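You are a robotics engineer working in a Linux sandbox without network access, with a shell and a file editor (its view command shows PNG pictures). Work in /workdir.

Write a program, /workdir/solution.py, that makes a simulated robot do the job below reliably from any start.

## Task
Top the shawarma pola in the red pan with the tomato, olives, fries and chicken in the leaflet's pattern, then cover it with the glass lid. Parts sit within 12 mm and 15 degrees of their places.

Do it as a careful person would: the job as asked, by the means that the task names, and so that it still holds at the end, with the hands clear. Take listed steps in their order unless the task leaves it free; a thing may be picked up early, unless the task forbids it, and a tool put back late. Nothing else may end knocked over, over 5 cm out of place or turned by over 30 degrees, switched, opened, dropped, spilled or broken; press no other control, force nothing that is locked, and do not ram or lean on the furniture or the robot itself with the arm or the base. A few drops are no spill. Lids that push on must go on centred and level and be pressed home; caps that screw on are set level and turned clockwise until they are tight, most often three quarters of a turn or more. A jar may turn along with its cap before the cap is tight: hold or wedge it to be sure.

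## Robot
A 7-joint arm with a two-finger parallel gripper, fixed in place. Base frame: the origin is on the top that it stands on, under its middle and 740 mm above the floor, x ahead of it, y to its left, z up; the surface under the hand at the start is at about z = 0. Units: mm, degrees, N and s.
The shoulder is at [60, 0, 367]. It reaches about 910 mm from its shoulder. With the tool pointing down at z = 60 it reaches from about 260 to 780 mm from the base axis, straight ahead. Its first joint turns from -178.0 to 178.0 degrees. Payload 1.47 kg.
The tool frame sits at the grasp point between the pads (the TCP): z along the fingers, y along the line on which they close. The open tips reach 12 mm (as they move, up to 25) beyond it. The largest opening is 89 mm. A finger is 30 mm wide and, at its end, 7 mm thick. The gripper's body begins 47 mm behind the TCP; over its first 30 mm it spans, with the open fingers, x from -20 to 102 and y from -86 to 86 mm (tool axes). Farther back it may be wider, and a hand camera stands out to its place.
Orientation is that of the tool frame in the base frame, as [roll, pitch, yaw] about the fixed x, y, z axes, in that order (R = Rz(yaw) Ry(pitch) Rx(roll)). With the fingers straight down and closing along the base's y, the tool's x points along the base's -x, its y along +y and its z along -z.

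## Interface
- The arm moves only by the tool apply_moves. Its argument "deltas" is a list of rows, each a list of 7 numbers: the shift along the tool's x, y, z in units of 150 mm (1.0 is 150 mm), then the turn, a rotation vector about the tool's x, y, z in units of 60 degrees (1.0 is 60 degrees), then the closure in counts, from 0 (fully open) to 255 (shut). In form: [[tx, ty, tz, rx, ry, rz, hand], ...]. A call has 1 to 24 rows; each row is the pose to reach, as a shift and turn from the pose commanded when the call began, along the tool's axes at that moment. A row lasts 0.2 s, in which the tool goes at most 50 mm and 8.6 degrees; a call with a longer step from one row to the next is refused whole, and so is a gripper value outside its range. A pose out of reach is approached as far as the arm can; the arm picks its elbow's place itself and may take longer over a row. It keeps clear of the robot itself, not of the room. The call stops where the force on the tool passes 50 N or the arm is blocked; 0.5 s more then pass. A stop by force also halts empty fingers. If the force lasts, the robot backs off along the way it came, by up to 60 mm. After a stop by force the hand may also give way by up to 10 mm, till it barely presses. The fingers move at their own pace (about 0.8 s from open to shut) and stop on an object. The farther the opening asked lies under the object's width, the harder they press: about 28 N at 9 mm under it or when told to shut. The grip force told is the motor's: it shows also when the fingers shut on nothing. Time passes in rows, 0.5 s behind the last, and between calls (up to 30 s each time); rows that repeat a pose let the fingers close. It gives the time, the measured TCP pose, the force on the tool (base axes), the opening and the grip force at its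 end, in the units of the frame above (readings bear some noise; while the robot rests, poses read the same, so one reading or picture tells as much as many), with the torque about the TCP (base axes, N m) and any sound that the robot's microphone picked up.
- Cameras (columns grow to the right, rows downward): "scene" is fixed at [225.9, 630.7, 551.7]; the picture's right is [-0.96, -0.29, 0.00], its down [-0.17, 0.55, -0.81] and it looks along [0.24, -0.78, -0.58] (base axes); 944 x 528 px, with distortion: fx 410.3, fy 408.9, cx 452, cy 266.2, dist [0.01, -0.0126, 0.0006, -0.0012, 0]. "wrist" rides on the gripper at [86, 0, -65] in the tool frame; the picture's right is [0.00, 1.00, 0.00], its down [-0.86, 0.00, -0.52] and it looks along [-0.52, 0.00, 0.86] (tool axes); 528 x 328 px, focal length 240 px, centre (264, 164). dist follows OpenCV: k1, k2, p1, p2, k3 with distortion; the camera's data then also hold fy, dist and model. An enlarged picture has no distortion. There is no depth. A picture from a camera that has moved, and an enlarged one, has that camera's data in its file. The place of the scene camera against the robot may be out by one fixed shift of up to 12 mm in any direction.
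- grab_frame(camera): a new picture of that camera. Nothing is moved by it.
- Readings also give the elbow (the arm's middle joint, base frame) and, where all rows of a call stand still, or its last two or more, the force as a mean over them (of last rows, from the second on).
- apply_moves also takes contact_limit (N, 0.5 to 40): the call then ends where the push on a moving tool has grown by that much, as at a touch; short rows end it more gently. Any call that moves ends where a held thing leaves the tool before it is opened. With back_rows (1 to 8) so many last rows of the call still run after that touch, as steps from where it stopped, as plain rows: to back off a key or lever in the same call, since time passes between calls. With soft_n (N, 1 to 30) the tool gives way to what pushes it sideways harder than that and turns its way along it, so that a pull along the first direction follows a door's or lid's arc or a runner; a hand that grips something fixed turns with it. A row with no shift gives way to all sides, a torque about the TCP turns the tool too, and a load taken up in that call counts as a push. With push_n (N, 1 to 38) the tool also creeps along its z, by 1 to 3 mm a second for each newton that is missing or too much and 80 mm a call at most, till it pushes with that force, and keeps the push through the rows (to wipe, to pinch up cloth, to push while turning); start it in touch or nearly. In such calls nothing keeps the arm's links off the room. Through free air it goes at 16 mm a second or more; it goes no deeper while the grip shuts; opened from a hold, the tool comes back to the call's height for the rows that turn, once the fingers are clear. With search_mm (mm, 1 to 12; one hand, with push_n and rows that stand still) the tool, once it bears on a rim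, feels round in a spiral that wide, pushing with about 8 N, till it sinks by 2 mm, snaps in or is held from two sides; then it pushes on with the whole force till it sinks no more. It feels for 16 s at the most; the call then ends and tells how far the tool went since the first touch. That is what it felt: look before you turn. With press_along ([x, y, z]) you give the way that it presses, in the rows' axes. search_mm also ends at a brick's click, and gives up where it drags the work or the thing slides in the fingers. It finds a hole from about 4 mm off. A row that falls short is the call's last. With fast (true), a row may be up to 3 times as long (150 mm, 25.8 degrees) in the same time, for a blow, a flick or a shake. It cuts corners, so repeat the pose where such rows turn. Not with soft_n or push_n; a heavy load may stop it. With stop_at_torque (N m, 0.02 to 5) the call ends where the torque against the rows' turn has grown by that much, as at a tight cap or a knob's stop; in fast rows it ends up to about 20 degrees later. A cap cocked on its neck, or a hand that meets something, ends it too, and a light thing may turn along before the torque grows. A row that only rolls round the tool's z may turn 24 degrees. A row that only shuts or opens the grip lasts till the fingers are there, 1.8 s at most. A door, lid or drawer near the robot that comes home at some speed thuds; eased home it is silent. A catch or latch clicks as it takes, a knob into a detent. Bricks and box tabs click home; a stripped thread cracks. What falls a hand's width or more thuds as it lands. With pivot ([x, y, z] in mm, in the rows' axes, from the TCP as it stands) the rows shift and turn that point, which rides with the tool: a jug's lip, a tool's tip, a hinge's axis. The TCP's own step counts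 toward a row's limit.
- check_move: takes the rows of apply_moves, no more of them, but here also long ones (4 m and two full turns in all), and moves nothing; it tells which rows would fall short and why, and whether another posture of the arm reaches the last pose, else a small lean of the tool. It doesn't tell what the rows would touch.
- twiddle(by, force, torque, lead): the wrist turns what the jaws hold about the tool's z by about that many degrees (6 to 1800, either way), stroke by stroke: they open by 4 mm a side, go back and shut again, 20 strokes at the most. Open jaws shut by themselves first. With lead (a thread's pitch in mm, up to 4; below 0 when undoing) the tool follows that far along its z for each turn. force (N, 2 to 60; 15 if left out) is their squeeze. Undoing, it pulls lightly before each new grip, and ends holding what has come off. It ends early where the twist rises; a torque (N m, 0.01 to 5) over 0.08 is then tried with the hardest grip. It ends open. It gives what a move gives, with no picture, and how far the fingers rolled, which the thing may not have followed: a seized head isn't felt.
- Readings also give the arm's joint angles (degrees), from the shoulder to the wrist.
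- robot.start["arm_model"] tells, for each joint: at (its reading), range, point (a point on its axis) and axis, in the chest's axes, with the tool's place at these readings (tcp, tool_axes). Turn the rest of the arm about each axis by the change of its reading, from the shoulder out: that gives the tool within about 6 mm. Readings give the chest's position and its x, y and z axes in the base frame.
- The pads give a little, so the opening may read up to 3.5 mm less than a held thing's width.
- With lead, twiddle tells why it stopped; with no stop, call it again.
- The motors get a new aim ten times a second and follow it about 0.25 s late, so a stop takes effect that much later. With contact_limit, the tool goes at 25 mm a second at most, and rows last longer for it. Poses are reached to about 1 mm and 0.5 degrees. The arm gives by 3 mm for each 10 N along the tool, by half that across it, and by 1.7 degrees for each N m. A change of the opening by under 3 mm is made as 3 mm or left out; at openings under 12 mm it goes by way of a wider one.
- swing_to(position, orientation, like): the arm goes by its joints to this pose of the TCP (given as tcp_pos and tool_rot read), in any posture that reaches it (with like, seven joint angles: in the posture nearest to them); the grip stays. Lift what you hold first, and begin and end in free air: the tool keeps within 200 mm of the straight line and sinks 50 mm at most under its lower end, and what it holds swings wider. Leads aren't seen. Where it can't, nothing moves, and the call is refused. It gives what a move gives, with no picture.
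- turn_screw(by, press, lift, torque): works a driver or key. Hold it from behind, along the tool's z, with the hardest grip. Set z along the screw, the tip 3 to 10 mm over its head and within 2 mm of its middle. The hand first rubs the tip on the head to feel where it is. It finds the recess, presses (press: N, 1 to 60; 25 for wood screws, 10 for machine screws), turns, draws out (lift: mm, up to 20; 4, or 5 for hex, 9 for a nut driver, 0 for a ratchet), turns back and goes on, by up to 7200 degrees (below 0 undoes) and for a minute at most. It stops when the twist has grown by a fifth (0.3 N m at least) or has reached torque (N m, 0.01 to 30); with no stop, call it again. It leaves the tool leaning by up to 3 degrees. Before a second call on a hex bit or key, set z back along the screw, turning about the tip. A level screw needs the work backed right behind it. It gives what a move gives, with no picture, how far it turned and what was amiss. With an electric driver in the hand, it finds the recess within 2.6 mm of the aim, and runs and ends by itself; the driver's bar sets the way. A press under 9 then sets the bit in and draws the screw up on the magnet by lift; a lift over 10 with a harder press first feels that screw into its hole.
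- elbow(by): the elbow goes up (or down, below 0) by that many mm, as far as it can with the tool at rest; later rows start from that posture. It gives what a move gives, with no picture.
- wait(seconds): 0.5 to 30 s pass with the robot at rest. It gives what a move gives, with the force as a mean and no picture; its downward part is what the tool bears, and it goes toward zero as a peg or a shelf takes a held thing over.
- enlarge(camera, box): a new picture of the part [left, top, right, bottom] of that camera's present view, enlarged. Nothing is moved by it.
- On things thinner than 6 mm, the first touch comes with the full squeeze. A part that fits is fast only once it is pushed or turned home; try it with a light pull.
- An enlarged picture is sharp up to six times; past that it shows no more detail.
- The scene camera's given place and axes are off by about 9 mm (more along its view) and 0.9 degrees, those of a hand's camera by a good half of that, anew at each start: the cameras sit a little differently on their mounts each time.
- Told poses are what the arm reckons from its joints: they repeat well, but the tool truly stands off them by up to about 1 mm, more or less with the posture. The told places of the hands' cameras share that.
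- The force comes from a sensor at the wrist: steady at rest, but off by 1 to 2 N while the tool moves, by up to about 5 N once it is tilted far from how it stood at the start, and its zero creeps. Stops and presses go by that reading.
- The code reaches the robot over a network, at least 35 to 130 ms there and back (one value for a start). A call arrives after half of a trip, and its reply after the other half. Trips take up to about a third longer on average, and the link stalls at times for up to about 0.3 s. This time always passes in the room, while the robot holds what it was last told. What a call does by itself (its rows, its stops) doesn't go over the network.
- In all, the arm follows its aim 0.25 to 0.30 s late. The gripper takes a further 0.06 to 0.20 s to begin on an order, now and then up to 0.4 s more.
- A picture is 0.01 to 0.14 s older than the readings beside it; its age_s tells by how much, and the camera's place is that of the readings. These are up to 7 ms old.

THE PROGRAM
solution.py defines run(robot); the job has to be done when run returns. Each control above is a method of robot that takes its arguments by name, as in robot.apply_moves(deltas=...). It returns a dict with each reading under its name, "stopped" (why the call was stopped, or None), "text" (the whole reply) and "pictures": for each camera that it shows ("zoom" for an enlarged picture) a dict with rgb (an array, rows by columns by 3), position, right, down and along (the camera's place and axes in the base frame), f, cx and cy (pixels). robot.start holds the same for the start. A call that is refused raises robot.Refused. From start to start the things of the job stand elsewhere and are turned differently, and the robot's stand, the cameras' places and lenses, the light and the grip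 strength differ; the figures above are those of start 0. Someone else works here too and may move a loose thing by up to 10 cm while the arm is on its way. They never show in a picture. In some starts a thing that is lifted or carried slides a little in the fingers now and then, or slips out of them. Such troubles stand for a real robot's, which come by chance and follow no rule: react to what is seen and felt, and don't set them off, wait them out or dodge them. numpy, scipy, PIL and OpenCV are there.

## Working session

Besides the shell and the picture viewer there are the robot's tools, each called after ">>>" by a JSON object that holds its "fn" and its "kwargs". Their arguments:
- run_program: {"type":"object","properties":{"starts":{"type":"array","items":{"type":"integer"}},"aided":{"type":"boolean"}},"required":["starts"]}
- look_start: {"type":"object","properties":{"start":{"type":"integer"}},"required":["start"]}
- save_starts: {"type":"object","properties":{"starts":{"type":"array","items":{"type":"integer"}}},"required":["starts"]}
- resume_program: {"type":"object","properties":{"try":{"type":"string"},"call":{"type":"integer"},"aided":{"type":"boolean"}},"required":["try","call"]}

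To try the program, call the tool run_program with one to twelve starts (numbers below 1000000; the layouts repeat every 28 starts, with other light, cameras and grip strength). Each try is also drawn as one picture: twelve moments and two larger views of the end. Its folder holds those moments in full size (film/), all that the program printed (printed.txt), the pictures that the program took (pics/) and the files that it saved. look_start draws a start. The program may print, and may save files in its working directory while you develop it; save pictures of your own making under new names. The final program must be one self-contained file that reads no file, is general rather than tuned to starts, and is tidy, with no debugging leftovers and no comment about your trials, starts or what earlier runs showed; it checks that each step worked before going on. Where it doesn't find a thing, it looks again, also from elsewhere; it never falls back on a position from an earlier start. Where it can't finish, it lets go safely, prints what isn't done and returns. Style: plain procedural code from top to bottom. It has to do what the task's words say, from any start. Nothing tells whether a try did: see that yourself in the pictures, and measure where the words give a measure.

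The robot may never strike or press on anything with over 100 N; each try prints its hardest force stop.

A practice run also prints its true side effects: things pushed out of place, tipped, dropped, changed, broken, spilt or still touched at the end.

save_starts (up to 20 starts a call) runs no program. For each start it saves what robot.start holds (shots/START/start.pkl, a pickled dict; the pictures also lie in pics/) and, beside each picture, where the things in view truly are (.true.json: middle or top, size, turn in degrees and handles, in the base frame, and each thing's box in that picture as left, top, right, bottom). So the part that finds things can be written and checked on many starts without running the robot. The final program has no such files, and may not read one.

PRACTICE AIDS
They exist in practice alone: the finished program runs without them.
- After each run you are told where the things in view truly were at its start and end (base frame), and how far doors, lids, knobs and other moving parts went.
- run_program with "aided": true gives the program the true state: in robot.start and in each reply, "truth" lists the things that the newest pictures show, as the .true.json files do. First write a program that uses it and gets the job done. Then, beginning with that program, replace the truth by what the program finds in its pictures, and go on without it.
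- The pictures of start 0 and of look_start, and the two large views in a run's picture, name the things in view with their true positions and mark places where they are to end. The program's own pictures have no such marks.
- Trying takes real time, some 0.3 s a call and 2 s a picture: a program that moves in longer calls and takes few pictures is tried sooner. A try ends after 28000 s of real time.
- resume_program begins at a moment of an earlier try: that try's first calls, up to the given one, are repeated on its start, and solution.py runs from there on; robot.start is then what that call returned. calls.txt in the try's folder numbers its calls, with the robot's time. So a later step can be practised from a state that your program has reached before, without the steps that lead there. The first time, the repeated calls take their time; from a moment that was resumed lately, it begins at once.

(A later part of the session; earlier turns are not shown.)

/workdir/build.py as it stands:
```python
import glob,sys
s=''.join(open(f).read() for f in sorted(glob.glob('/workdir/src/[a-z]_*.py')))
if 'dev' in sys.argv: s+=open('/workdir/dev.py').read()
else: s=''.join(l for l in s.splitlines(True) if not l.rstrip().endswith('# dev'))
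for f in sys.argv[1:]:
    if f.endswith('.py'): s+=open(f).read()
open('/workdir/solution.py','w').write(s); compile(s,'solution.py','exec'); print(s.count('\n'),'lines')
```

```bash
cd /workdir; ls; ls src tmp runs 2>/dev/null | head -120; wc -l src/*.py dev.py build.py; cat src/a_const.py src/b_motion.py
```

```text
build.py
core.py
data.py
dev.py
lib0.py
mont.py
pics
runs
shots
solution.py
src
start0
tmp
runs:
003_start0
004_start0
005_start0
006_start0
007_start0
008_start0
009_start0
010_start2
010_start20
010_start24
010_start6
011_start0
011_start13
011_start18
011_start19
011_start2
011_start21
011_start23
011_start27
011_start4
011_start9
012_start0
013_start0
014_start0
015_start0
015_start18
016_start0
017_start1
017_start19
017_start4
018_start10
018_start12
018_start14
018_start16
018_start9

src:
a_const.py
b_motion.py
c_pics.py
d_scene.py
e_pieces.py
f_plan.py
g_job.py

tmp:
T-101.pkl
T-110.pkl
T-111.pkl
T0-11.pkl
T001.pkl
T010.pkl
a.png
cal.py
cal2.py
chV.pkl
chv.py
col.pkl
col.py
dv.py
eb.py
fix.pkl
jj.py
kin.py
leaf.png
leaf.py
lf.py
m0.png
m12.png
m18.png
m24.png
m6.png
o1.py
ol.py
ol2.py
olz.pkl
p1.py
p2.py
pv.py
sh1.py
shV.pkl
side.py
t1.py
t2.py
t3.py
t4.py
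t5.py
t6.py
tex.py
tex2.py
tex3.py
tom.py
tom2.py
x1.py
  140 src/a_const.py
  103 src/b_motion.py
  156 src/c_pics.py
  153 src/d_scene.py
   81 src/e_pieces.py
  180 src/f_plan.py
  390 src/g_job.py
   48 dev.py
    7 build.py
 1258 total
"""Top the pola with tomato, olives, fries and chicken as the leaflet shows, then put the lid on.

Units are mm and degrees in the base frame. A pose is [x, y, z, yaw, lean_x, lean_y]: at yaw 0 the
hand camera is on the side away from the robot, and the lean tips the fingers that way from plumb.
"""
import cv2
import numpy as np
from scipy import ndimage
from scipy.optimize import least_squares
from scipy.spatial.transform import Rotation

# Heights above the table, and sizes of the kitchenware.
MAT_Z, POLA_Z, RIM_Z = 10, 30, 65
POLA_RADIUS, PAN_RADIUS = 120.6, 124.5
HANDLE_REACH, HANDLE_WIDTH, HANDLE_Z = 158, 72, 53
LID_HEIGHT, KNOB_WIDTH, KNOB_HEIGHT = 60, 38, 13
LEAFLET_WIDTH, LEAFLET_HEIGHT, LEAFLET_DEPTH = 428, 265, 160
TABLE_BORDER = 40  # bare table between the mat and the front edge
STAND_FRONT, STAND_SIDE, STAND_Z = 135, 140, 105

# Length, width and height of each topping, in the leaflet's order.
SIZES = {'tomato': (34, 34, 10), 'olive': (19, 19, 10), 'fry': (64, 12, 12), 'chicken': (34, 23, 16)}
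# The leaflet's pattern: count, radius, first bearing from the handles' axis, turn from the radius.
PATTERN = {'tomato': (1, 0, 0, 0), 'olive': (6, 50, 30, 0), 'fry': (6, 68, 0, 0), 'chicken': (6, 88, 30, 90)}

# A piece that lies flat matches its outline at least this well.
FLAT_SHARE = {'tomato': 0.6, 'olive': 0.6, 'fry': 0.6, 'chicken': 0.5}
SHIFT_ALLOWED, TURN_ALLOWED = 12, 15

# The hand above its fingers, as x, y and z ranges in the tool frame: body, plug, camera and wrist.
HAND_BOXES = [((-38, 38), (-55, 55), (-170, -47)), ((-58, -38), (-25, 25), (-125, -77)),
              ((62, 108), (-25, 25), (-95, -46)), ((-55, 55), (-55, 55), (-340, -170))]
CAMERA = np.array([86, 0, -65])
SHOULDER = np.array([60, 0])
WIDE_OPEN = 89

PLAN_Z = 20       # the level onto which pictures are flattened
CARRY_Z = 108     # at this height the fingers and what they hold pass over the pan
HOPELESS = 150    # a pose that costs this much is not tried

arm = {}
world = {}


class Unfinished(Exception):
    """A step that the rest depends on could not be done."""


# ---------------------------------------------------------------- geometry

def unit(angle):
    return np.stack([np.cos(np.radians(angle)), np.sin(np.radians(angle))], -1)


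def bearing(vector):
    return np.degrees(np.arctan2(vector[..., 1], vector[..., 0]))


def wrap(angle, period=360):
    return (angle + period / 2) % period - period / 2


def length(vector):
    return np.linalg.norm(vector, axis=-1)


def rotation(order, *angles):
    """Rotation matrices for every combination of these angles about the named fixed axes."""
    combinations = np.stack(np.meshgrid(*angles, indexing='ij'), -1).reshape(-1, len(order))
    return Rotation.from_euler(order, combinations, degrees=True).as_matrix()


def pose(position, yaw=0.0, lean=(0.0, 0.0)):
    return np.array([*position, yaw, *lean], float)


def tool_axes(poses):
    none = np.zeros_like(poses[..., 0])
    lean = Rotation.from_rotvec(np.stack([poses[..., 5], -poses[..., 4], none], -1), degrees=True)
    yaw = Rotation.from_rotvec(np.stack([none, none, poses[..., 3]], -1), degrees=True)
    return (lean * yaw).as_matrix() * [1, -1, -1]


def circle(radius, z, centre=(0, 0)):
    return np.column_stack([centre + radius * unit(np.arange(0, 360, 10)), np.full(36, z)])


def lattice(*ranges, spacing):
    """Points that fill a box."""
    ticks = [np.linspace(low, high, int(np.ceil(abs(high - low) / spacing)) + 1) for low, high in ranges]
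    return np.stack(np.meshgrid(*ticks), -1).reshape(-1, len(ranges))


def shape(kind):
    """Points on the outside of a topping, about its middle."""
    half = np.array(SIZES[kind]) / 2
    if kind == 'fry':
        return lattice((-1, 1), (-1, 1), (-1, 1), spacing=2) * half
    if kind == 'chicken':
        return np.vstack([circle(np.sqrt(1 - z * z), z) for z in (-0.97, -0.75, -0.4, 0, 0.4, 0.75, 0.97)]) * half
    waist = 0.87 if kind == 'olive' else 0.97
    return np.vstack([circle(waist, -1), circle(1, -0.3), circle(1, 0.3), circle(waist, 1)]) * half


def tip_length(opening):
    """How far the fingertips reach beyond the TCP."""
    return np.sqrt(55 ** 2 - (opening / 2 - 9) ** 2) - 30


def finger_boxes(opening):
    """One finger with its linkage, as x, y and z ranges in the tool frame."""
    tip, inner = tip_length(opening), opening / 2
    return [((-15.5, 15.5), (inner, inner + 7), (tip - 14, tip)),
            ((-16, 16), (inner, inner + 14), (tip - 50, tip - 14)),
            ((-20, 20), (inner, inner + 30), (tip - 62, tip - 50)),
            ((-20, 20), (0, min(inner + 52, 88)), (tip - 85, tip - 62))]


def block(middle, yaw, half, top, rounding=0):
    """An upright box with rounded corners that stands on the table."""
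    return {'middle': np.array(middle[:2], float), 'yaw': yaw, 'half': np.array(half), 'top': top,
            'rounding': rounding}


def outside(box, points):
    """The level distance of points from a block, negative within it."""
    local = (points[..., :2] - box['middle']) @ unit(box['yaw'] + np.array([0, 90])).T
    beyond = np.abs(local) - box['half'] + box['rounding']
    return length(np.maximum(beyond, 0)) + np.minimum(beyond.max(-1), 0) - box['rounding']


def in_pan(points):
    return length(points[..., :2] - world['pan']) < PAN_RADIUS


def ground(points, margin=0):
    """The height of what lies under these points: pola, mat or table."""
    return np.where(in_pan(points), POLA_Z, np.where(outside(world['mat'], points) < margin, MAT_Z, 0))


# ---------------------------------------------------------------- moving

def take_reading(reply, yaw):
    """Note the hand's pose, with its yaw counted on from about this one, and its opening."""
    axes = Rotation.from_euler('xyz', reply['tool_rot'], degrees=True).as_matrix()
    lean = unit(bearing(axes[:, 2])) * np.degrees(np.arccos(np.clip(-axes[2, 2], -1, 1)))
    turned = -bearing(axes[:, 0] @ tool_axes(pose((0, 0, 0), 0, lean)))
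    arm.update(pose=pose(reply['tcp_pos'], yaw + wrap(turned - yaw), lean), width=reply['grip_width'])


def path(ways, step=45, turn=8.3):
    """Poses in even steps along straight lines from the present pose through these."""
    poses, start = [], arm['pose']
    for end in ways:
        change = end - start
        count = int(np.ceil(max(length(change[:3]) / step, (abs(change[3]) + length(change[4:])) / turn)))
        poses += [start + change * number / count for number in range(1, count + 1)]
        start = end
    return np.array(poses or [start])


def rows(poses):
    axes = tool_axes(arm['pose'])
    shifts = (poses[:, :3] - arm['pose'][:3]) @ axes / 150
    turns = Rotation.from_matrix(axes.T @ tool_axes(poses)).as_rotvec(degrees=True) / 60
    return [row + [arm['closure']] for row in np.hstack([shifts, turns]).tolist()]


def reachable(ways):
    return 'would fall short' not in arm['robot'].check_move(deltas=rows(path(ways, 1000, 90)[:24]))


def follow(poses, **options):
    """Go through these poses, one to a row; false if the arm is stopped or falls short."""
    for first in range(0, len(poses), 20):
        part = poses[first:first + 20]
        reply = arm['robot'].apply_moves(deltas=rows(part), **options)
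        take_reading(reply, part[-1, 3])
        dev_move(reply, part[-1], options)  # dev
        if reply['stopped'] or np.abs(arm['pose'] - part[-1]).max() > 5:
            return False
    return True


def set_opening(opening):
    """Ask for an opening; the fingers take it up during the next move."""
    arm['closure'] = round(255 * (1 - min(opening, WIDE_OPEN) / WIDE_OPEN))


def grip(opening):
    set_opening(opening)
    follow(path([]))


def holding():
    return arm['closure'] == 255 and arm['width'] > 4


def raised(where, z):
    return pose((*where[:2], max(where[2], z)), where[3], where[4:])


def backed(where, distance):
    """The pose drawn back along the fingers."""
    return pose(where[:3] - distance * tool_axes(where)[:, 2], where[3], where[4:])


def hover(where):
    """The pose above a grasp from which the hand can leave; close to its base the arm must stay low."""
    return raised(backed(where, 20), np.interp(length(where[:2] - SHOULDER), (160, 240), (75, CARRY_Z)))


def free_air(where):
    """The nearest pose in which the hand can turn, clear of the pan, the leaflet and the robot."""
    where = raised(where, CARRY_Z)
    if world['leaflet'] is not None:
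        middle, _, back = leaflet_frame()
        ahead = -back / LEAFLET_DEPTH
        where[:2] += ahead * max(0, 100 - (where[:2] - middle) @ ahead)
    where[0] = max(where[0], 290 + 3 * max(0, where[4]))
    return where


def route(start, end):
    return [free_air(start), free_air(end), end]


def travel(end):
    return follow(path(route(arm['pose'], end)))


def lower(end, push=4):
    """Ease the hand down to a pose; returns how far above it a touch ended the move."""
    near, last = backed(end, 20), backed(end, 6)
    creep = [last + (end - last) * share for share in (1 / 3, 2 / 3, 1)]
    follow(np.vstack([path([near, last], 20), creep]), contact_limit=push)
    return arm['pose'][2] - end[2]


def lift():
    return follow(path([backed(arm['pose'], 20), hover(arm['pose'])], 20))
```

```bash
cd /workdir; cat src/c_pics.py src/d_scene.py
```

```text
# ---------------------------------------------------------------- pictures

def mounted(picture, error):
    """The picture's camera, corrected by a shift and a turn of its mount."""
    axes = np.column_stack([picture['right'], picture['down'], picture['along']])
    return {'origin': picture['position'] + axes @ error[:3],
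            'axes': axes @ Rotation.from_rotvec(error[3:], degrees=True).as_matrix(),
            'f': picture['f'], 'centre': np.array([picture['cx'], picture['cy']])}


def project(view, points):
    seen = (points - view['origin']) @ view['axes']
    return seen[..., :2] / np.maximum(seen[..., 2:], 1) * view['f'] + view['centre']


def at_height(view, points, z):
    """Where the lines of sight through these points meet the level z."""
    rays = points - view['origin']
    return view['origin'] + rays * (z - view['origin'][2]) / rays[..., 2:]


def sight(view, pixels, z):
    """Where the lines of sight through these pixels meet the level z."""
    rays = np.column_stack([(pixels - view['centre']) / view['f'], np.ones(len(pixels))])
    return at_height(view, view['origin'] + rays @ view['axes'].T, z)


def fill(size, corners):
    """A mask of the convex hull of these pixels."""
    hull = cv2.convexHull(np.round(np.clip(corners, -3e4, 3e4) * 16).astype(np.int32))
    return cv2.fillConvexPoly(np.zeros(size, np.uint8), hull, 1, shift=4) > 0


def covered(view, points):
    return fill(view['rgb'].shape[:2], project(view, points))


def sample(view, image, points):
    """The values of an image of this view at points in space, zero beyond its edge."""
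    pixels = project(view, points).astype(np.float32)
    return cv2.remap(image.astype(np.float32), pixels, None, cv2.INTER_LINEAR)


def as_view(picture, hand):
    """A picture with its corrected camera and a mask of what the fingers leave open."""
    view = mounted(picture, world['camera error'])
    view.update(picture=picture, hand=hand, rgb=cv2.GaussianBlur(picture['rgb'].astype(np.float32), (0, 0), 0.7))
    view['open'] = np.ones(view['rgb'].shape[:2], bool)
    where, opening = hand
    for ranges in finger_boxes(opening):
        corners = lattice(*(np.array(ranges) + [-4, 4]), spacing=200)
        for side in (1, -1):
            view['open'] &= ~covered(view, where[:3] + corners * [1, side, 1] @ tool_axes(where).T)
    return view


def colours(view, points, mask=True):
    """The colour, hue and saturation at a grid of points, and whether each is in sight."""
    rgb = sample(view, view['rgb'], points)
    logs = np.log(rgb + 4) - world['white']
    red, yellow = logs[..., 0] - logs[..., 1], logs[..., 1] - logs[..., 2]
    return {'view': view, 'points': points, 'rgb': rgb, 'seen': sample(view, view['open'] & mask, points) > 0.99,
            'framed': sample(view, np.ones(view['open'].shape), points) > 0.99,
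            'hue': np.degrees(np.arctan2(yellow, red)), 'saturation': np.hypot(red, yellow)}


def flatten(view, middle, reach, step, mask=True, z=PLAN_Z):
    """The view as a plan of the square about a place."""
    ticks = np.arange(-reach, reach + step / 2, step)
    x, y = np.meshgrid(middle[0] + ticks, middle[1] + ticks)
    return {**colours(view, np.stack([x, y, np.full_like(x, z)], -1), mask), 'step': step}


def balance_white(picture):
    """Take the camera's colour cast from the green of the mat."""
    rgb = picture['rgb'].astype(np.float32)
    green = (rgb[..., 1] > 1.12 * rgb[..., 0]) & (rgb[..., 1] > 1.12 * rgb[..., 2])
    if green.mean() > 0.02:
        world['white'] = (np.median(np.log(rgb[green] + 4), 0) - [-0.38, 0, -0.32]).astype(np.float32)


def disc(diameter, step):
    cells = int(diameter / step / 2) * 2 + 1
    return cv2.getStructuringElement(cv2.MORPH_ELLIPSE, (cells, cells))


def strokes(span, step):
    half = int(span / step / 2)
    return [fill((2 * half + 1,) * 2, half + half * unit(np.array([angle, angle + 180]))).astype(np.uint8)
            for angle in range(0, 180, 15)]


def backdrop(plan, values, stencils):
    """The values with every peak levelled into which none of the stencils fits."""
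    values = np.where(plan['framed'], values, 1e3).astype(np.float32)
    return np.max([cv2.morphologyEx(values, cv2.MORPH_OPEN, stencil) for stencil in stencils], 0)


def patch_areas(mask, step):
    """For each cell, the area of the patch that it belongs to."""
    labels = ndimage.label(mask)[0]
    return np.bincount(labels.ravel())[labels] * step ** 2 * mask


def coloured(plan, kind):
    """The cells of a plan that have the colour of this kind of thing."""
    hue, saturation, rgb, step = plan['hue'], plan['saturation'], plan['rgb'], plan['step']
    light = rgb.max(-1)
    grey = (saturation < 0.22) | ((hue < 15) & (hue > -120) & (saturation < 0.45))
    if kind == 'mat':
        mask = (hue > 108) & (saturation > 0.25)
    elif kind == 'pola':
        mask = (hue > 40) & (hue < 108) & (saturation > 0.1) & (rgb[..., 1] > 0.7 * rgb[..., 0])
    elif kind == 'paper':
        mask = grey & (light > 80)
    elif kind == 'knob':
        mask = (grey | ((hue < 55) & (saturation < 0.35))) & (light < 215)
    elif kind == 'tomato':
        mask = (hue > -15) & (hue < 33) & (saturation > np.where(hue < 22, 0.4, 0.6))
    elif kind == 'olive':
        dark = np.where(plan['seen'], 6 - np.log(light + 4), 0)
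        dull = np.where(grey & plan['seen'], -np.log(np.maximum(saturation * (hue > 15), 0.04)), -np.log(saturation + 0.04))
        stencils = strokes(50, step)
        darker, duller = (values - backdrop(plan, values, stencils) for values in (dark, dull))
        mask = (grey & (darker + 0.3 * duller > 0.4) & (darker > -0.1)) | ((darker > 0.55) & (saturation < 0.6))
    elif kind == 'fry':
        yellow = np.where((hue > 58) & (hue < 108), saturation, 0)
        mask = (yellow > 0.45) & (yellow > backdrop(plan, yellow, [disc(30, step)]) + 0.12)
    else:
        brown = (hue > 28) & (hue < np.where(light > 245, 90, 61)) & (saturation > 0.22)
        glow = np.where(brown, rgb[..., 0] + rgb[..., 1], 0)
        mask = glow > 1.15 * backdrop(plan, glow, strokes(55, step)) + 5
    return (mask | (patch_areas(~mask, step) < 100)) & plan['seen']


def votes(plan, mask):
    """1 where a plan shows the thing, -1 where it shows something else, 0 where it shows nothing."""
    cells = np.where(plan['seen'], 2.0 * mask - 1, 0).astype(np.float32)
    return cv2.GaussianBlur(cells, (0, 0), 1)


def match(plan, evidence, body, near):
    """Slide the outline that a body would show near a place over the evidence.

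    Returns the votes that it gathers (mm2), their share of its area, and its best place in the plan.
    """
    view, step, z = plan['view'], plan['step'], plan['points'][0, 0, 2]
    outline = (at_height(view, near + body, z) - at_height(view, near, z))[:, :2] / step
    half = int(np.abs(outline).max() + 3 / step) + 1
    inside = fill((2 * half + 1,) * 2, outline + half).astype(np.float32)
    fringe = cv2.dilate(inside, disc(5, step)) - inside
    scores = cv2.filter2D(evidence, -1, inside - 0.3 * fringe, borderType=cv2.BORDER_CONSTANT)
    best = np.unravel_index(scores.argmax(), scores.shape)
    return scores[best] * step ** 2, scores[best] / (inside.sum() + 0.3 * fringe.sum()), plan['points'][best]


# ---------------------------------------------------------------- finding the kitchenware

def table_plan(views, kind, z):
    """The cells of the table at a level, and which of them have this colour in any of the views."""
    plans = [flatten(view, (560, -100), 560, 2.5, z=z) for view in views]
    return plans[0]['points'][..., :2], np.any([coloured(plan, kind) for plan in plans], 0)


def find_mat(views):
    cells, green = table_plan(views, 'mat', MAT_Z)
    cells = cells[patch_areas(ndimage.binary_opening(green, disc(8, 2.5)), 2.5) > 8000]
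    if not len(cells):
        return None
    middle, size, yaw = cv2.minAreaRect(cells.astype(np.float32))
    return block(middle, yaw, np.array(size) / 2 + 1, MAT_Z)


def find_leaflet(views):
    """The two ends of the leaflet's lower edge; it stands behind the mat and faces it."""
    cells, paper = table_plan(views, 'paper', 0)
    from_mat = cells - world['mat']['middle']
    paper &= (outside(world['mat'], cells) > 5) & (from_mat[..., 1] < 0) & (np.abs(from_mat[..., 0]) < 430)
    cells = cells[patch_areas(ndimage.binary_opening(ndimage.binary_fill_holes(paper), np.ones((9, 9))), 2.5) > 6000]
    if not len(cells):
        return None
    normals = unit(np.arange(50, 130, 0.5))
    fronts = [cells[cells @ normal > (cells @ normal).max() - 10] for normal in normals]
    best = np.argmax([len(front) for front in fronts])
    normal, along = normals[best], normals[best][::-1] * [1, -1]
    ends = fronts[best] @ along
    if abs(np.ptp(ends) - LEAFLET_WIDTH) > 30:
        return None
    return np.outer([ends.min() - 2, ends.max() + 2], along) + normal * ((cells @ normal).max() + 2)


def spot_pan(view, near, reach):
    """The rough middle of the pola and how much of it shows."""
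    plan = flatten(view, near, reach + POLA_RADIUS, 3, z=POLA_Z)
    mask = coloured(plan, 'pola') & (outside(world['mat'], plan['points']) < 40)
    _, share, middle = match(plan, votes(plan, mask), circle(POLA_RADIUS, 0), np.append(near, POLA_Z))
    return share, middle[:2]


def pola_edge(view, middle):
    """The pixels at which the pale pola meets the pan's dark wall."""
    rays, radii = unit(np.arange(0, 360, 3)), np.arange(106, 135, 0.5)
    points = np.dstack([middle + rays[:, None] * radii[:, None], np.full((len(rays), len(radii)), POLA_Z)])
    drop = -ndimage.gaussian_filter1d(sample(view, view['rgb'][..., 0], points), 2, axis=1, order=1)
    steepest = drop.max(1, keepdims=True)
    weights = np.maximum(drop - steepest / 2, 0) * (np.abs(radii - radii[drop.argmax(1), None]) < 4) + 1e-9
    edge = np.column_stack([middle + rays * np.average(0 * drop + radii, 1, weights)[:, None], points[:, 0, 2]])
    in_sight = (sample(view, view['open'], points).min(1) > 0.99) & (rays @ (view['origin'][:2] - middle) < 105)
    return project(view, edge[in_sight & (steepest[:, 0] > 2)])


def off_circle(view, pixels, middle):
    return length(sight(view, pixels, POLA_Z)[:, :2] - middle) - POLA_RADIUS


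def find_pan(view, near):
    """The middle of the pan, or None unless the view shows enough of the pola's edge."""
    share, middle = spot_pan(view, near, 120)
    pixels = pola_edge(view, middle)
    if share < 0.3 or len(pixels) < 35:
        return None
    fit = least_squares(lambda guess: off_circle(view, pixels, guess), middle, loss='soft_l1', f_scale=0.3)
    return fit.x if np.median(np.abs(fit.fun)) < 1.5 else None


def fit_camera(views, near):
    """The error of the camera's mount and the pan's middle that make the pola the same circle in all views."""
    edges = [pola_edge(view, spot_pan(view, near, 40)[1]) for view in views]
    if min(map(len, edges)) < 35:
        return None

    def misfit(guess):
        rings = [off_circle(mounted(view['picture'], guess[:6]), pixels, guess[6:])
                 for view, pixels in zip(views, edges)]
        return np.concatenate(rings + [guess[:3] / 5, guess[3:6] / 0.5])

    fit = least_squares(misfit, np.r_[np.zeros(6), near], loss='soft_l1', f_scale=0.3)
    return fit.x if np.percentile(np.abs(fit.fun), 80) < 1.5 else None


def find_handles(views):
    """The bearing of the axis through the pan's handles."""
    angles = np.arange(0, 180, 0.5)
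    bar = lattice((HANDLE_REACH - 7, HANDLE_REACH - 3), (-20, 20), spacing=4)
    legs = lattice((133, 146), (27, 31), spacing=2)
    loop = np.vstack([bar, legs, legs * [1, -1]])
    loops = np.column_stack([np.vstack([loop, -loop]), np.full(2 * len(loop), HANDLE_Z)])
    points = np.append(world['pan'], 0) + loops @ rotation('z', angles).transpose(0, 2, 1)
    darkness = 0
    for view in views:
        shade = np.log(view['rgb'].max(-1) + 10)
        dark = np.minimum(cv2.morphologyEx(shade, cv2.MORPH_BLACKHAT, disc(25, 1)), 0.6) * view['open']
        darkness = darkness + sample(view, dark, points).mean(1)
    darkness = ndimage.gaussian_filter1d(darkness, 2, mode='wrap')
    return angles[darkness.argmax()] if darkness.max() > 1.5 * np.median(darkness) + 0.1 else None


def find_lid(view, near, reach, step):
    """The middle of the lid's foot, near a place on its level: a knob amid glass within a metal rim."""
    plan = flatten(view, near, reach + KNOB_WIDTH, step, z=near[2] + LID_HEIGHT)
    cap = np.vstack([circle(KNOB_WIDTH / 2 - 2, 0), circle(KNOB_WIDTH / 2, -2), circle(KNOB_WIDTH / 2, -KNOB_HEIGHT)])
    dark = coloured(plan, 'knob')
    wide = ndimage.binary_opening(dark | ~plan['seen'], disc(24, step), border_value=1)
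    labels, count = ndimage.label(dark & wide & (patch_areas(wide, step) < 3000))
    best, found = 0.25, None
    for label in range(1, count + 1):
        patch = labels == label
        _, share, top = match(plan, votes(plan, patch), cap, plan['points'][patch].mean(0))
        rim, glass = (colours(view, circle(radius, near[2] + 8, top[:2])[None]) for radius in (119, 85))
        if min(rim['seen'].sum(), glass['seen'].sum()) > 8 and outside(world['mat'], top) < 20:
            share *= np.mean((rim['hue'] < 108)[rim['seen']] | (rim['saturation'] < 0.25)[rim['seen']])
            if share > best and np.mean(glass['hue'][glass['seen']] > 55) > 0.6:
                best, found = share, top - [0, 0, LID_HEIGHT]
    return found


def handle_blocks():
    return [block(world['pan'] + unit(angle) * (HANDLE_REACH - 18), angle, (18, HANDLE_WIDTH / 2), RIM_Z, 10)
            for angle in (world['handles'], world['handles'] + 180)]


def leaflet_frame():
    """The middle of the leaflet's lower edge, half that edge, and the way to the top of its back."""
    first, last = world['leaflet']
    half = (last - first) / 2
    return first + half, half, unit(bearing(half) - 90) * LEAFLET_DEPTH


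def bare(view):
    """The pixels that show pola, mat or table, and not the pan's wall, the lid or the leaflet."""
    pan = world['pan']
    solids = [np.vstack([circle(PAN_RADIUS + 2, z, pan) for z in (MAT_Z + 6, RIM_Z + 2)])]
    for angle in (world['handles'], world['handles'] + 180):
        corners = lattice((120, HANDLE_REACH + 2), (-41, 41), (HANDLE_Z - 8, HANDLE_Z + 8), spacing=100)
        solids.append(np.append(pan, 0) + corners @ rotation('z', angle)[0].T)
    solids.append(lattice((0, STAND_FRONT), (-STAND_SIDE, STAND_SIDE), (0, STAND_Z), spacing=400))
    if world['lid'] is not None:
        lid = world['lid']
        solids.append(np.vstack([circle(PAN_RADIUS + 4, lid[2] + z, lid[:2]) for z in (0, 14)]))
    if world['leaflet'] is not None:
        middle, half, back = leaflet_frame()
        rise = min(1, (view['origin'][2] - 40) / LEAFLET_HEIGHT)
        solids.append(np.array([[*(middle + side * half + up * back), up * LEAFLET_HEIGHT]
                                for side in (-1, 1) for up in (0, rise)]))
    hidden = np.any([covered(view, points) for points in solids], 0)
    pola = covered(view, circle(POLA_RADIUS - 2, POLA_Z, pan)) & covered(view, circle(POLA_RADIUS - 1, RIM_Z, pan))
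    return pola | ~hidden
```

```bash
cd /workdir; cat src/e_pieces.py src/f_plan.py
```

```text
# ---------------------------------------------------------------- finding the toppings

def body(piece):
    return piece['middle'] + shape(piece['kind']) @ piece['axes'].T


def on_table(point):
    """Whether a place is on the part of the table that lies before the robot."""
    mat = world['mat']
    return point[0] > 110 and (point[1] < mat['middle'][1] or outside(mat, point) < TABLE_BORDER)


def resting(view, point, rise):
    """The place on a line of sight that is this high above the pola, the mat or the table."""
    for level in (POLA_Z, MAT_Z, 0):
        place = at_height(view, point, level + rise)
        if ground(place) >= level:
            break
    return place


def best_posture(kind, postures, sightings, near):
    """The piece whose outline best explains the evidence in one or two plans, resting or held up by an edge."""
    best = None
    for axes in postures:
        points = shape(kind) @ axes.T
        rise = points[:, 2].max()
        fits = [match(plan, evidence, points, resting(plan['view'], near, rise)) for plan, evidence in sightings]
        gathered = sum(fit[0] for fit in fits)
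        if best is None or gathered > best[0]:
            best = gathered, axes, rise, fits
    gathered, axes, rise, fits = best
    views, spots = [plan['view'] for plan, _ in sightings], [fit[2] for fit in fits]
    middle = resting(views[0], spots[0], rise)
    if len(views) > 1:
        levels = np.unique(ground(middle + circle(4, 0)))[:, None] + rise
        first, second = (at_height(view, spot, levels) for view, spot in zip(views, spots))
        middle = ((2 * first + second) / 3)[length(first - second).argmin()]
    return {'kind': kind, 'middle': middle, 'axes': axes, 'votes': gathered, 'share': min(fit[1] for fit in fits)}


def lying(kind, step):
    """The ways in which a topping lies flat, this many degrees apart."""
    return rotation('z', np.arange(0, 180, step) if kind in ('fry', 'chicken') else [0])


def leaning(piece):
    """The ways in which a topping with about this outline may lean or stand."""
    kind = piece['kind']
    if is_round(kind):
        return rotation('xz', (0, 20, 40, 60, 90), np.arange(0, 360, 20))
    return rotation('xyz', (0, -30, 30), (0, -15, 15, -30, 30), bearing(piece['axes'][:, 0]) + np.arange(-30, 31, 10))


def pieces_in(plan, kind):
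    """The toppings of a kind that a plan shows."""
    step, found = plan['step'], []
    postures = lying(kind, 6 if kind == 'fry' else 15)
    if kind == 'olive':
        postures = np.vstack([postures, rotation('xz', [90], np.arange(0, 180, 30))])
    mask = ndimage.binary_opening(coloured(plan, kind), disc(5, step))
    labels, usual = ndimage.label(mask)[0], SIZES[kind][0] * SIZES[kind][1]
    for label, box in enumerate(ndimage.find_objects(labels), 1):
        patch = labels == label
        count = patch.sum() * step ** 2 / usual
        around = (cv2.dilate(patch.astype(np.uint8), disc(20, step)) > 0) & ~patch & plan['seen']
        if not 0.25 < count < 5 or np.mean(plan['saturation'][around] > 0.18) < 0.55:
            continue
        window = tuple(slice(max(span.start - int(25 / step), 0), span.stop + int(25 / step)) for span in box)
        part = {**plan, 'points': plan['points'][window]}
        evidence = votes(plan, patch)[window]
        for _ in range(int(count / 1.3) + 1):
            piece = best_posture(kind, postures, [(part, evidence)], plan['points'][patch].mean(0))
            if piece['share'] < 0.25:
                break
            found += [piece] if on_table(piece['middle']) else []
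            outline = (at_height(plan['view'], body(piece), PLAN_Z) - part['points'][0, 0])[:, :2] / step
            evidence[cv2.dilate(fill(evidence.shape, outline).astype(np.uint8), disc(6, step)) > 0] = -0.5
    return found


# ---------------------------------------------------------------- choosing poses

def edges(ranges, spacing):
    """Points along the edges of a box."""
    points = lattice(*ranges, spacing=spacing)
    return points[np.isclose(points[..., None], np.array(ranges, float)).any(-1).sum(1) >= 2]


def hand_points(opening):
    finger = np.vstack([edges(ranges, spacing) for ranges, spacing in zip(finger_boxes(opening), (5, 6, 9, 12))])
    return np.vstack([finger, finger * [1, -1, 1]] + [edges(ranges, 20) for ranges in HAND_BOXES])


def tip_corners(opening):
    return lattice((-15.5, 15.5), (-opening / 2 - 7, opening / 2 + 7), (tip_length(opening),) * 2, spacing=8)


def placed(poses, points):
    """Points of the tool frame as they stand in the base frame at each of these poses."""
    return poses[:, None, :3] + points @ tool_axes(poses).transpose(0, 2, 1)


def footprint(piece):
    points, yaw = body(piece), bearing(piece['axes'][:, 0])
    half = np.abs((points[:, :2] - piece['middle'][:2]) @ unit(yaw + np.array([0, 90])).T).max(0)
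    return block(piece['middle'], yaw, half, points[:, 2].max(), 0 if piece['kind'] == 'fry' else 0.9 * half.min())


def obstacles(place, apart_from=None):
    """All that stands near a place, except the pan's wall, as blocks."""
    blocks = handle_blocks() + [block((0, 0), 0, (STAND_FRONT + 3, STAND_SIDE + 3), STAND_Z)]
    if world['lid'] is not None:
        lid = world['lid']
        blocks += [block(lid, 0, (radius, radius), lid[2] + top, radius)
                   for radius, top in ((PAN_RADIUS + 1, 16), (100, 34), (KNOB_WIDTH / 2, LID_HEIGHT))]
    if world['leaflet'] is not None:
        middle, half, back = leaflet_frame()
        blocks += [block(middle + back * (1 + up) / 2, bearing(half), (length(half), LEAFLET_DEPTH * (1 - up) / 2 + 4),
                         LEAFLET_HEIGHT * (up + 0.125)) for up in np.arange(0, 1, 0.125)]
    blocks += [footprint(piece) for piece in world['pieces'] if piece is not apart_from]
    return [box for box in blocks if outside(box, place) < 110 + box['top']]


def clearance(points, blocks):
    """For each set of points, its least distance from the blocks, the pan's wall and the ground."""
    height = points[..., 2]
    gaps = np.maximum(np.abs(length(points[..., :2] - world['pan']) - PAN_RADIUS + 1.5) - 2, height - RIM_Z)
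    for box in blocks:
        low = height < box['top'] + 10
        gaps[low] = np.minimum(gaps[low], np.maximum(outside(box, points[low]), height[low] - box['top']))
    return np.minimum(gaps, height - ground(points) + 6).min(-1)


def stances(yaws, leans, sides):
    """Poses at the origin for every yaw, lean towards the camera's side and lean along the line of closing."""
    yaw, lean, side = (values.ravel() for values in np.meshgrid(yaws, leans, sides))
    tipped = unit(yaw) * lean[:, None] + unit(yaw + 90) * side[:, None]
    return np.column_stack([np.zeros((len(yaw), 3)), wrap(yaw), tipped])


def strain(poses, yaw):
    """The cost of poses to the arm, coming from this yaw: turning, leaning and nearing the limits of its reach."""
    offsets = poses[:, :2] - SHOULDER
    radius, twist = length(offsets), np.abs(poses[:, 3] - bearing(offsets))
    outward = (poses[:, 4:] * offsets).sum(1) / radius
    cramped = 150 + 0.75 * (np.clip(poses[:, 2], 50, 120) - 37) + 3.2 * outward - radius
    stretched = radius - 710 - 135 * np.sin(np.radians(1.7 * outward))
    return (0.04 * np.abs(poses[:, 3] - yaw) + 0.02 * twist + 0.5 * np.maximum(twist - 140, 0)
            + 0.3 * length(poses[:, 4:]) + 0.6 * np.maximum(np.maximum(cramped, stretched), 0))


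def ranked(poses, costs, points, blocks):
    """The best few poses with their costs, counting how closely these points of the hand pass things."""
    totals = np.full(len(costs), np.inf)
    for batch in np.array_split(np.argsort(costs), len(costs) // 60 + 1):
        if costs[batch[0]] > min(totals.min() + 10, HOPELESS):
            break
        totals[batch] = costs[batch] + 1.5 * np.maximum(6 - clearance(placed(poses[batch], points), blocks), 0) ** 2
    return [(totals[index], poses[index]) for index in np.argsort(totals)[:30] if totals[index] < HOPELESS]


def viewpoint(place, distance, unlike=None):
    """A pose from which the hand camera looks steeply down on a place, or from another angle than a view."""
    poses = stances(np.arange(-150, 151, 30), (-20, -10, 0, 15, 30, 45), (-15, 0, 15))
    axes = tool_axes(poses)
    rays = axes @ [-0.22, 0, 0.975]
    poses[:, :3] = place - axes @ CAMERA
    poses[:, :3] -= rays * np.maximum(distance, (poses[:, 2] - CARRY_Z) / rays[:, 2])[:, None]
    costs = strain(poses, arm['pose'][3]) + 0.02 * np.degrees(np.arccos(-rays[:, 2])) ** 2
    if unlike is not None:
        earlier = (place - unlike['origin']) / length(place - unlike['origin'])
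        costs += 3 * np.maximum(32 - np.degrees(np.arccos(np.clip(rays @ earlier, -1, 1))), 0)
    lines = place - rays[:, None] * np.arange(25, 80, 5)[:, None]
    costs += 2 * np.maximum(12 - clearance(lines + [0, 0, 5], handle_blocks()), 0)
    options = ranked(poses, costs, 1.1 * hand_points(WIDE_OPEN), obstacles(place))
    return next((where for _, where in options if reachable(route(arm['pose'], where))), None)


def is_round(kind):
    return SIZES[kind][0] == SIZES[kind][1]


def tilt(kind, axes):
    """By how much a topping with these axes is off lying flat."""
    if kind == 'fry':
        return np.degrees(np.arcsin(np.clip(np.abs(axes[..., 2, 0]), 0, 1)))
    return np.degrees(np.arccos(np.clip(np.abs(axes[..., 2, 2]), 0, 1)))


def grasps(piece, opening):
    """The best poses in which to take a piece across its width so that it can be laid flat."""
    kind, axes = piece['kind'], piece['axes']
    yaws = bearing(axes[:, 2]) + np.arange(0, 360, 15) if is_round(kind) else bearing(axes[:, 0]) + np.array([0, 180])
    turned = stances(yaws, (-20, -10, 0, 10, 20, 30, 40, 50), (-14, -7, 0, 7, 14))
    tools = tool_axes(turned)
    held = tools.transpose(0, 2, 1) @ axes
    askew = np.degrees(np.arcsin(np.clip(np.abs(held[:, 1, 0 if kind == 'fry' else 2]), 0, 1)))
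    left_tilted = np.min([tilt(kind, tool @ held) for tool in tool_axes(stances(0, (-15, 0, 15), 0))], 0)
    basis = 0.04 * askew ** 2 + 0.02 * left_tilted ** 2
    poses, costs, tip = [], [], tip_length(SIZES[kind][1])
    for along in (-24, -12, 0, 12, 24) if kind == 'fry' else (0,):
        for across in (-10, -5, 0, 5, 10):
            trial = turned.copy()
            trial[:, :3] = piece['middle'] + along * axes[:, 0] - tools @ [across, 0, tip - 8]
            corners = placed(trial, tip_corners(opening))
            rise = np.maximum(ground(corners, 2) + 1.5 - corners[..., 2], 0).max(1) / -tools[:, 2, 2]
            trial[:, :3] -= tools[:, :, 2] * rise[:, None]
            poses.append(trial)
            costs.append(basis + 2 * np.maximum(rise - 4.5, 0) ** 2 + 0.05 * across ** 2 + 0.4 * abs(along))
    poses, costs = np.vstack(poses), np.concatenate(costs)
    for missed in world['missed']:
        costs += 30 * np.exp(-length((poses - missed) / [15, 15, 15, 30, 10, 10]) ** 2)
    return ranked(poses, costs + strain(poses, arm['pose'][3]), hand_points(opening), obstacles(piece['middle'], piece))


def drops(piece, grasp, slot):
    """The best poses in which to let go of a piece, taken in this grasp, so that it lies in a slot [x, y, yaw]."""
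    kind, tool = piece['kind'], tool_axes(grasp)
    held, offset = tool.T @ piece['axes'], (piece['middle'] - grasp[:3]) @ tool
    opening, poses = SIZES[kind][1] + 7, []
    for stance in stances(0, (-20, -15, -10, 0, 10, 20, 30, 40), (-7, 0, 7)):
        heading = bearing((tool_axes(stance) @ held)[:, 0])
        yaws = slot[2] - heading + np.arange(0, 360, 15 if is_round(kind) else 180)
        poses.append(stances(yaws, stance[4], stance[5]))
    poses = np.vstack(poses)
    tools, load = tool_axes(poses), offset + shape(kind) @ held.T
    poses[:, :3] = [*slot[:2], ground(slot)] - tools @ offset
    under_load, under_tips = (placed(poses, points)[..., 2].min(1) for points in (load, tip_corners(opening)))
    poses[:, 2] += ground(slot) + np.maximum(0.7 - under_load, 1.2 - under_tips)
    fall = np.maximum(under_load - under_tips, 0)
    costs = strain(poses, grasp[3]) + 0.03 * tilt(kind, tools @ held) ** 2 + 0.5 * fall ** 2
    return ranked(poses, costs, np.vstack([hand_points(opening), load]), obstacles(slot, piece))


def plan_pick(piece, slot):
    """The grasp and opening that serve best for bringing a piece to a slot, or None."""
    width, options = SIZES[piece['kind']][1], []
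    takes = [(cost + extra, grasp, width + play) for play, extra in ((11, 0), (6, 10))
             for cost, grasp in grasps(piece, width + play)]
    for cost, grasp, opening in sorted(takes, key=lambda take: take[0]):
        if len(options) > 3 and cost > min(option[0] for option in options):
            break
        options += [(cost + more, grasp, opening, drop) for more, drop in drops(piece, grasp, slot)[:1]]
    for cost, grasp, opening, drop in sorted(options, key=lambda option: option[0])[:15]:
        there = route(arm['pose'], hover(grasp)) + [grasp, hover(grasp)]
        if reachable(there + route(hover(grasp), hover(drop)) + [drop]):
            note('plan', round(cost, 1), 'grasp', grasp, opening, 'drop', drop)  # dev
            return grasp, opening
    return None


def spare_slot():
    """The most open place on the mat between the robot and the pan."""
    places = lattice((280, 420), world['mat']['middle'][1] + np.array([-110, 110]), (MAT_Z + 5,) * 2, spacing=20)
    room = length(places[:, :2] - world['pan']) - PAN_RADIUS - 20
    for box in obstacles(places.mean(0)) + [footprint(piece) for piece in world['pieces']]:
        room = np.minimum(room, outside(box, places))
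    return np.append(places[room.argmax(), :2], 0)
```

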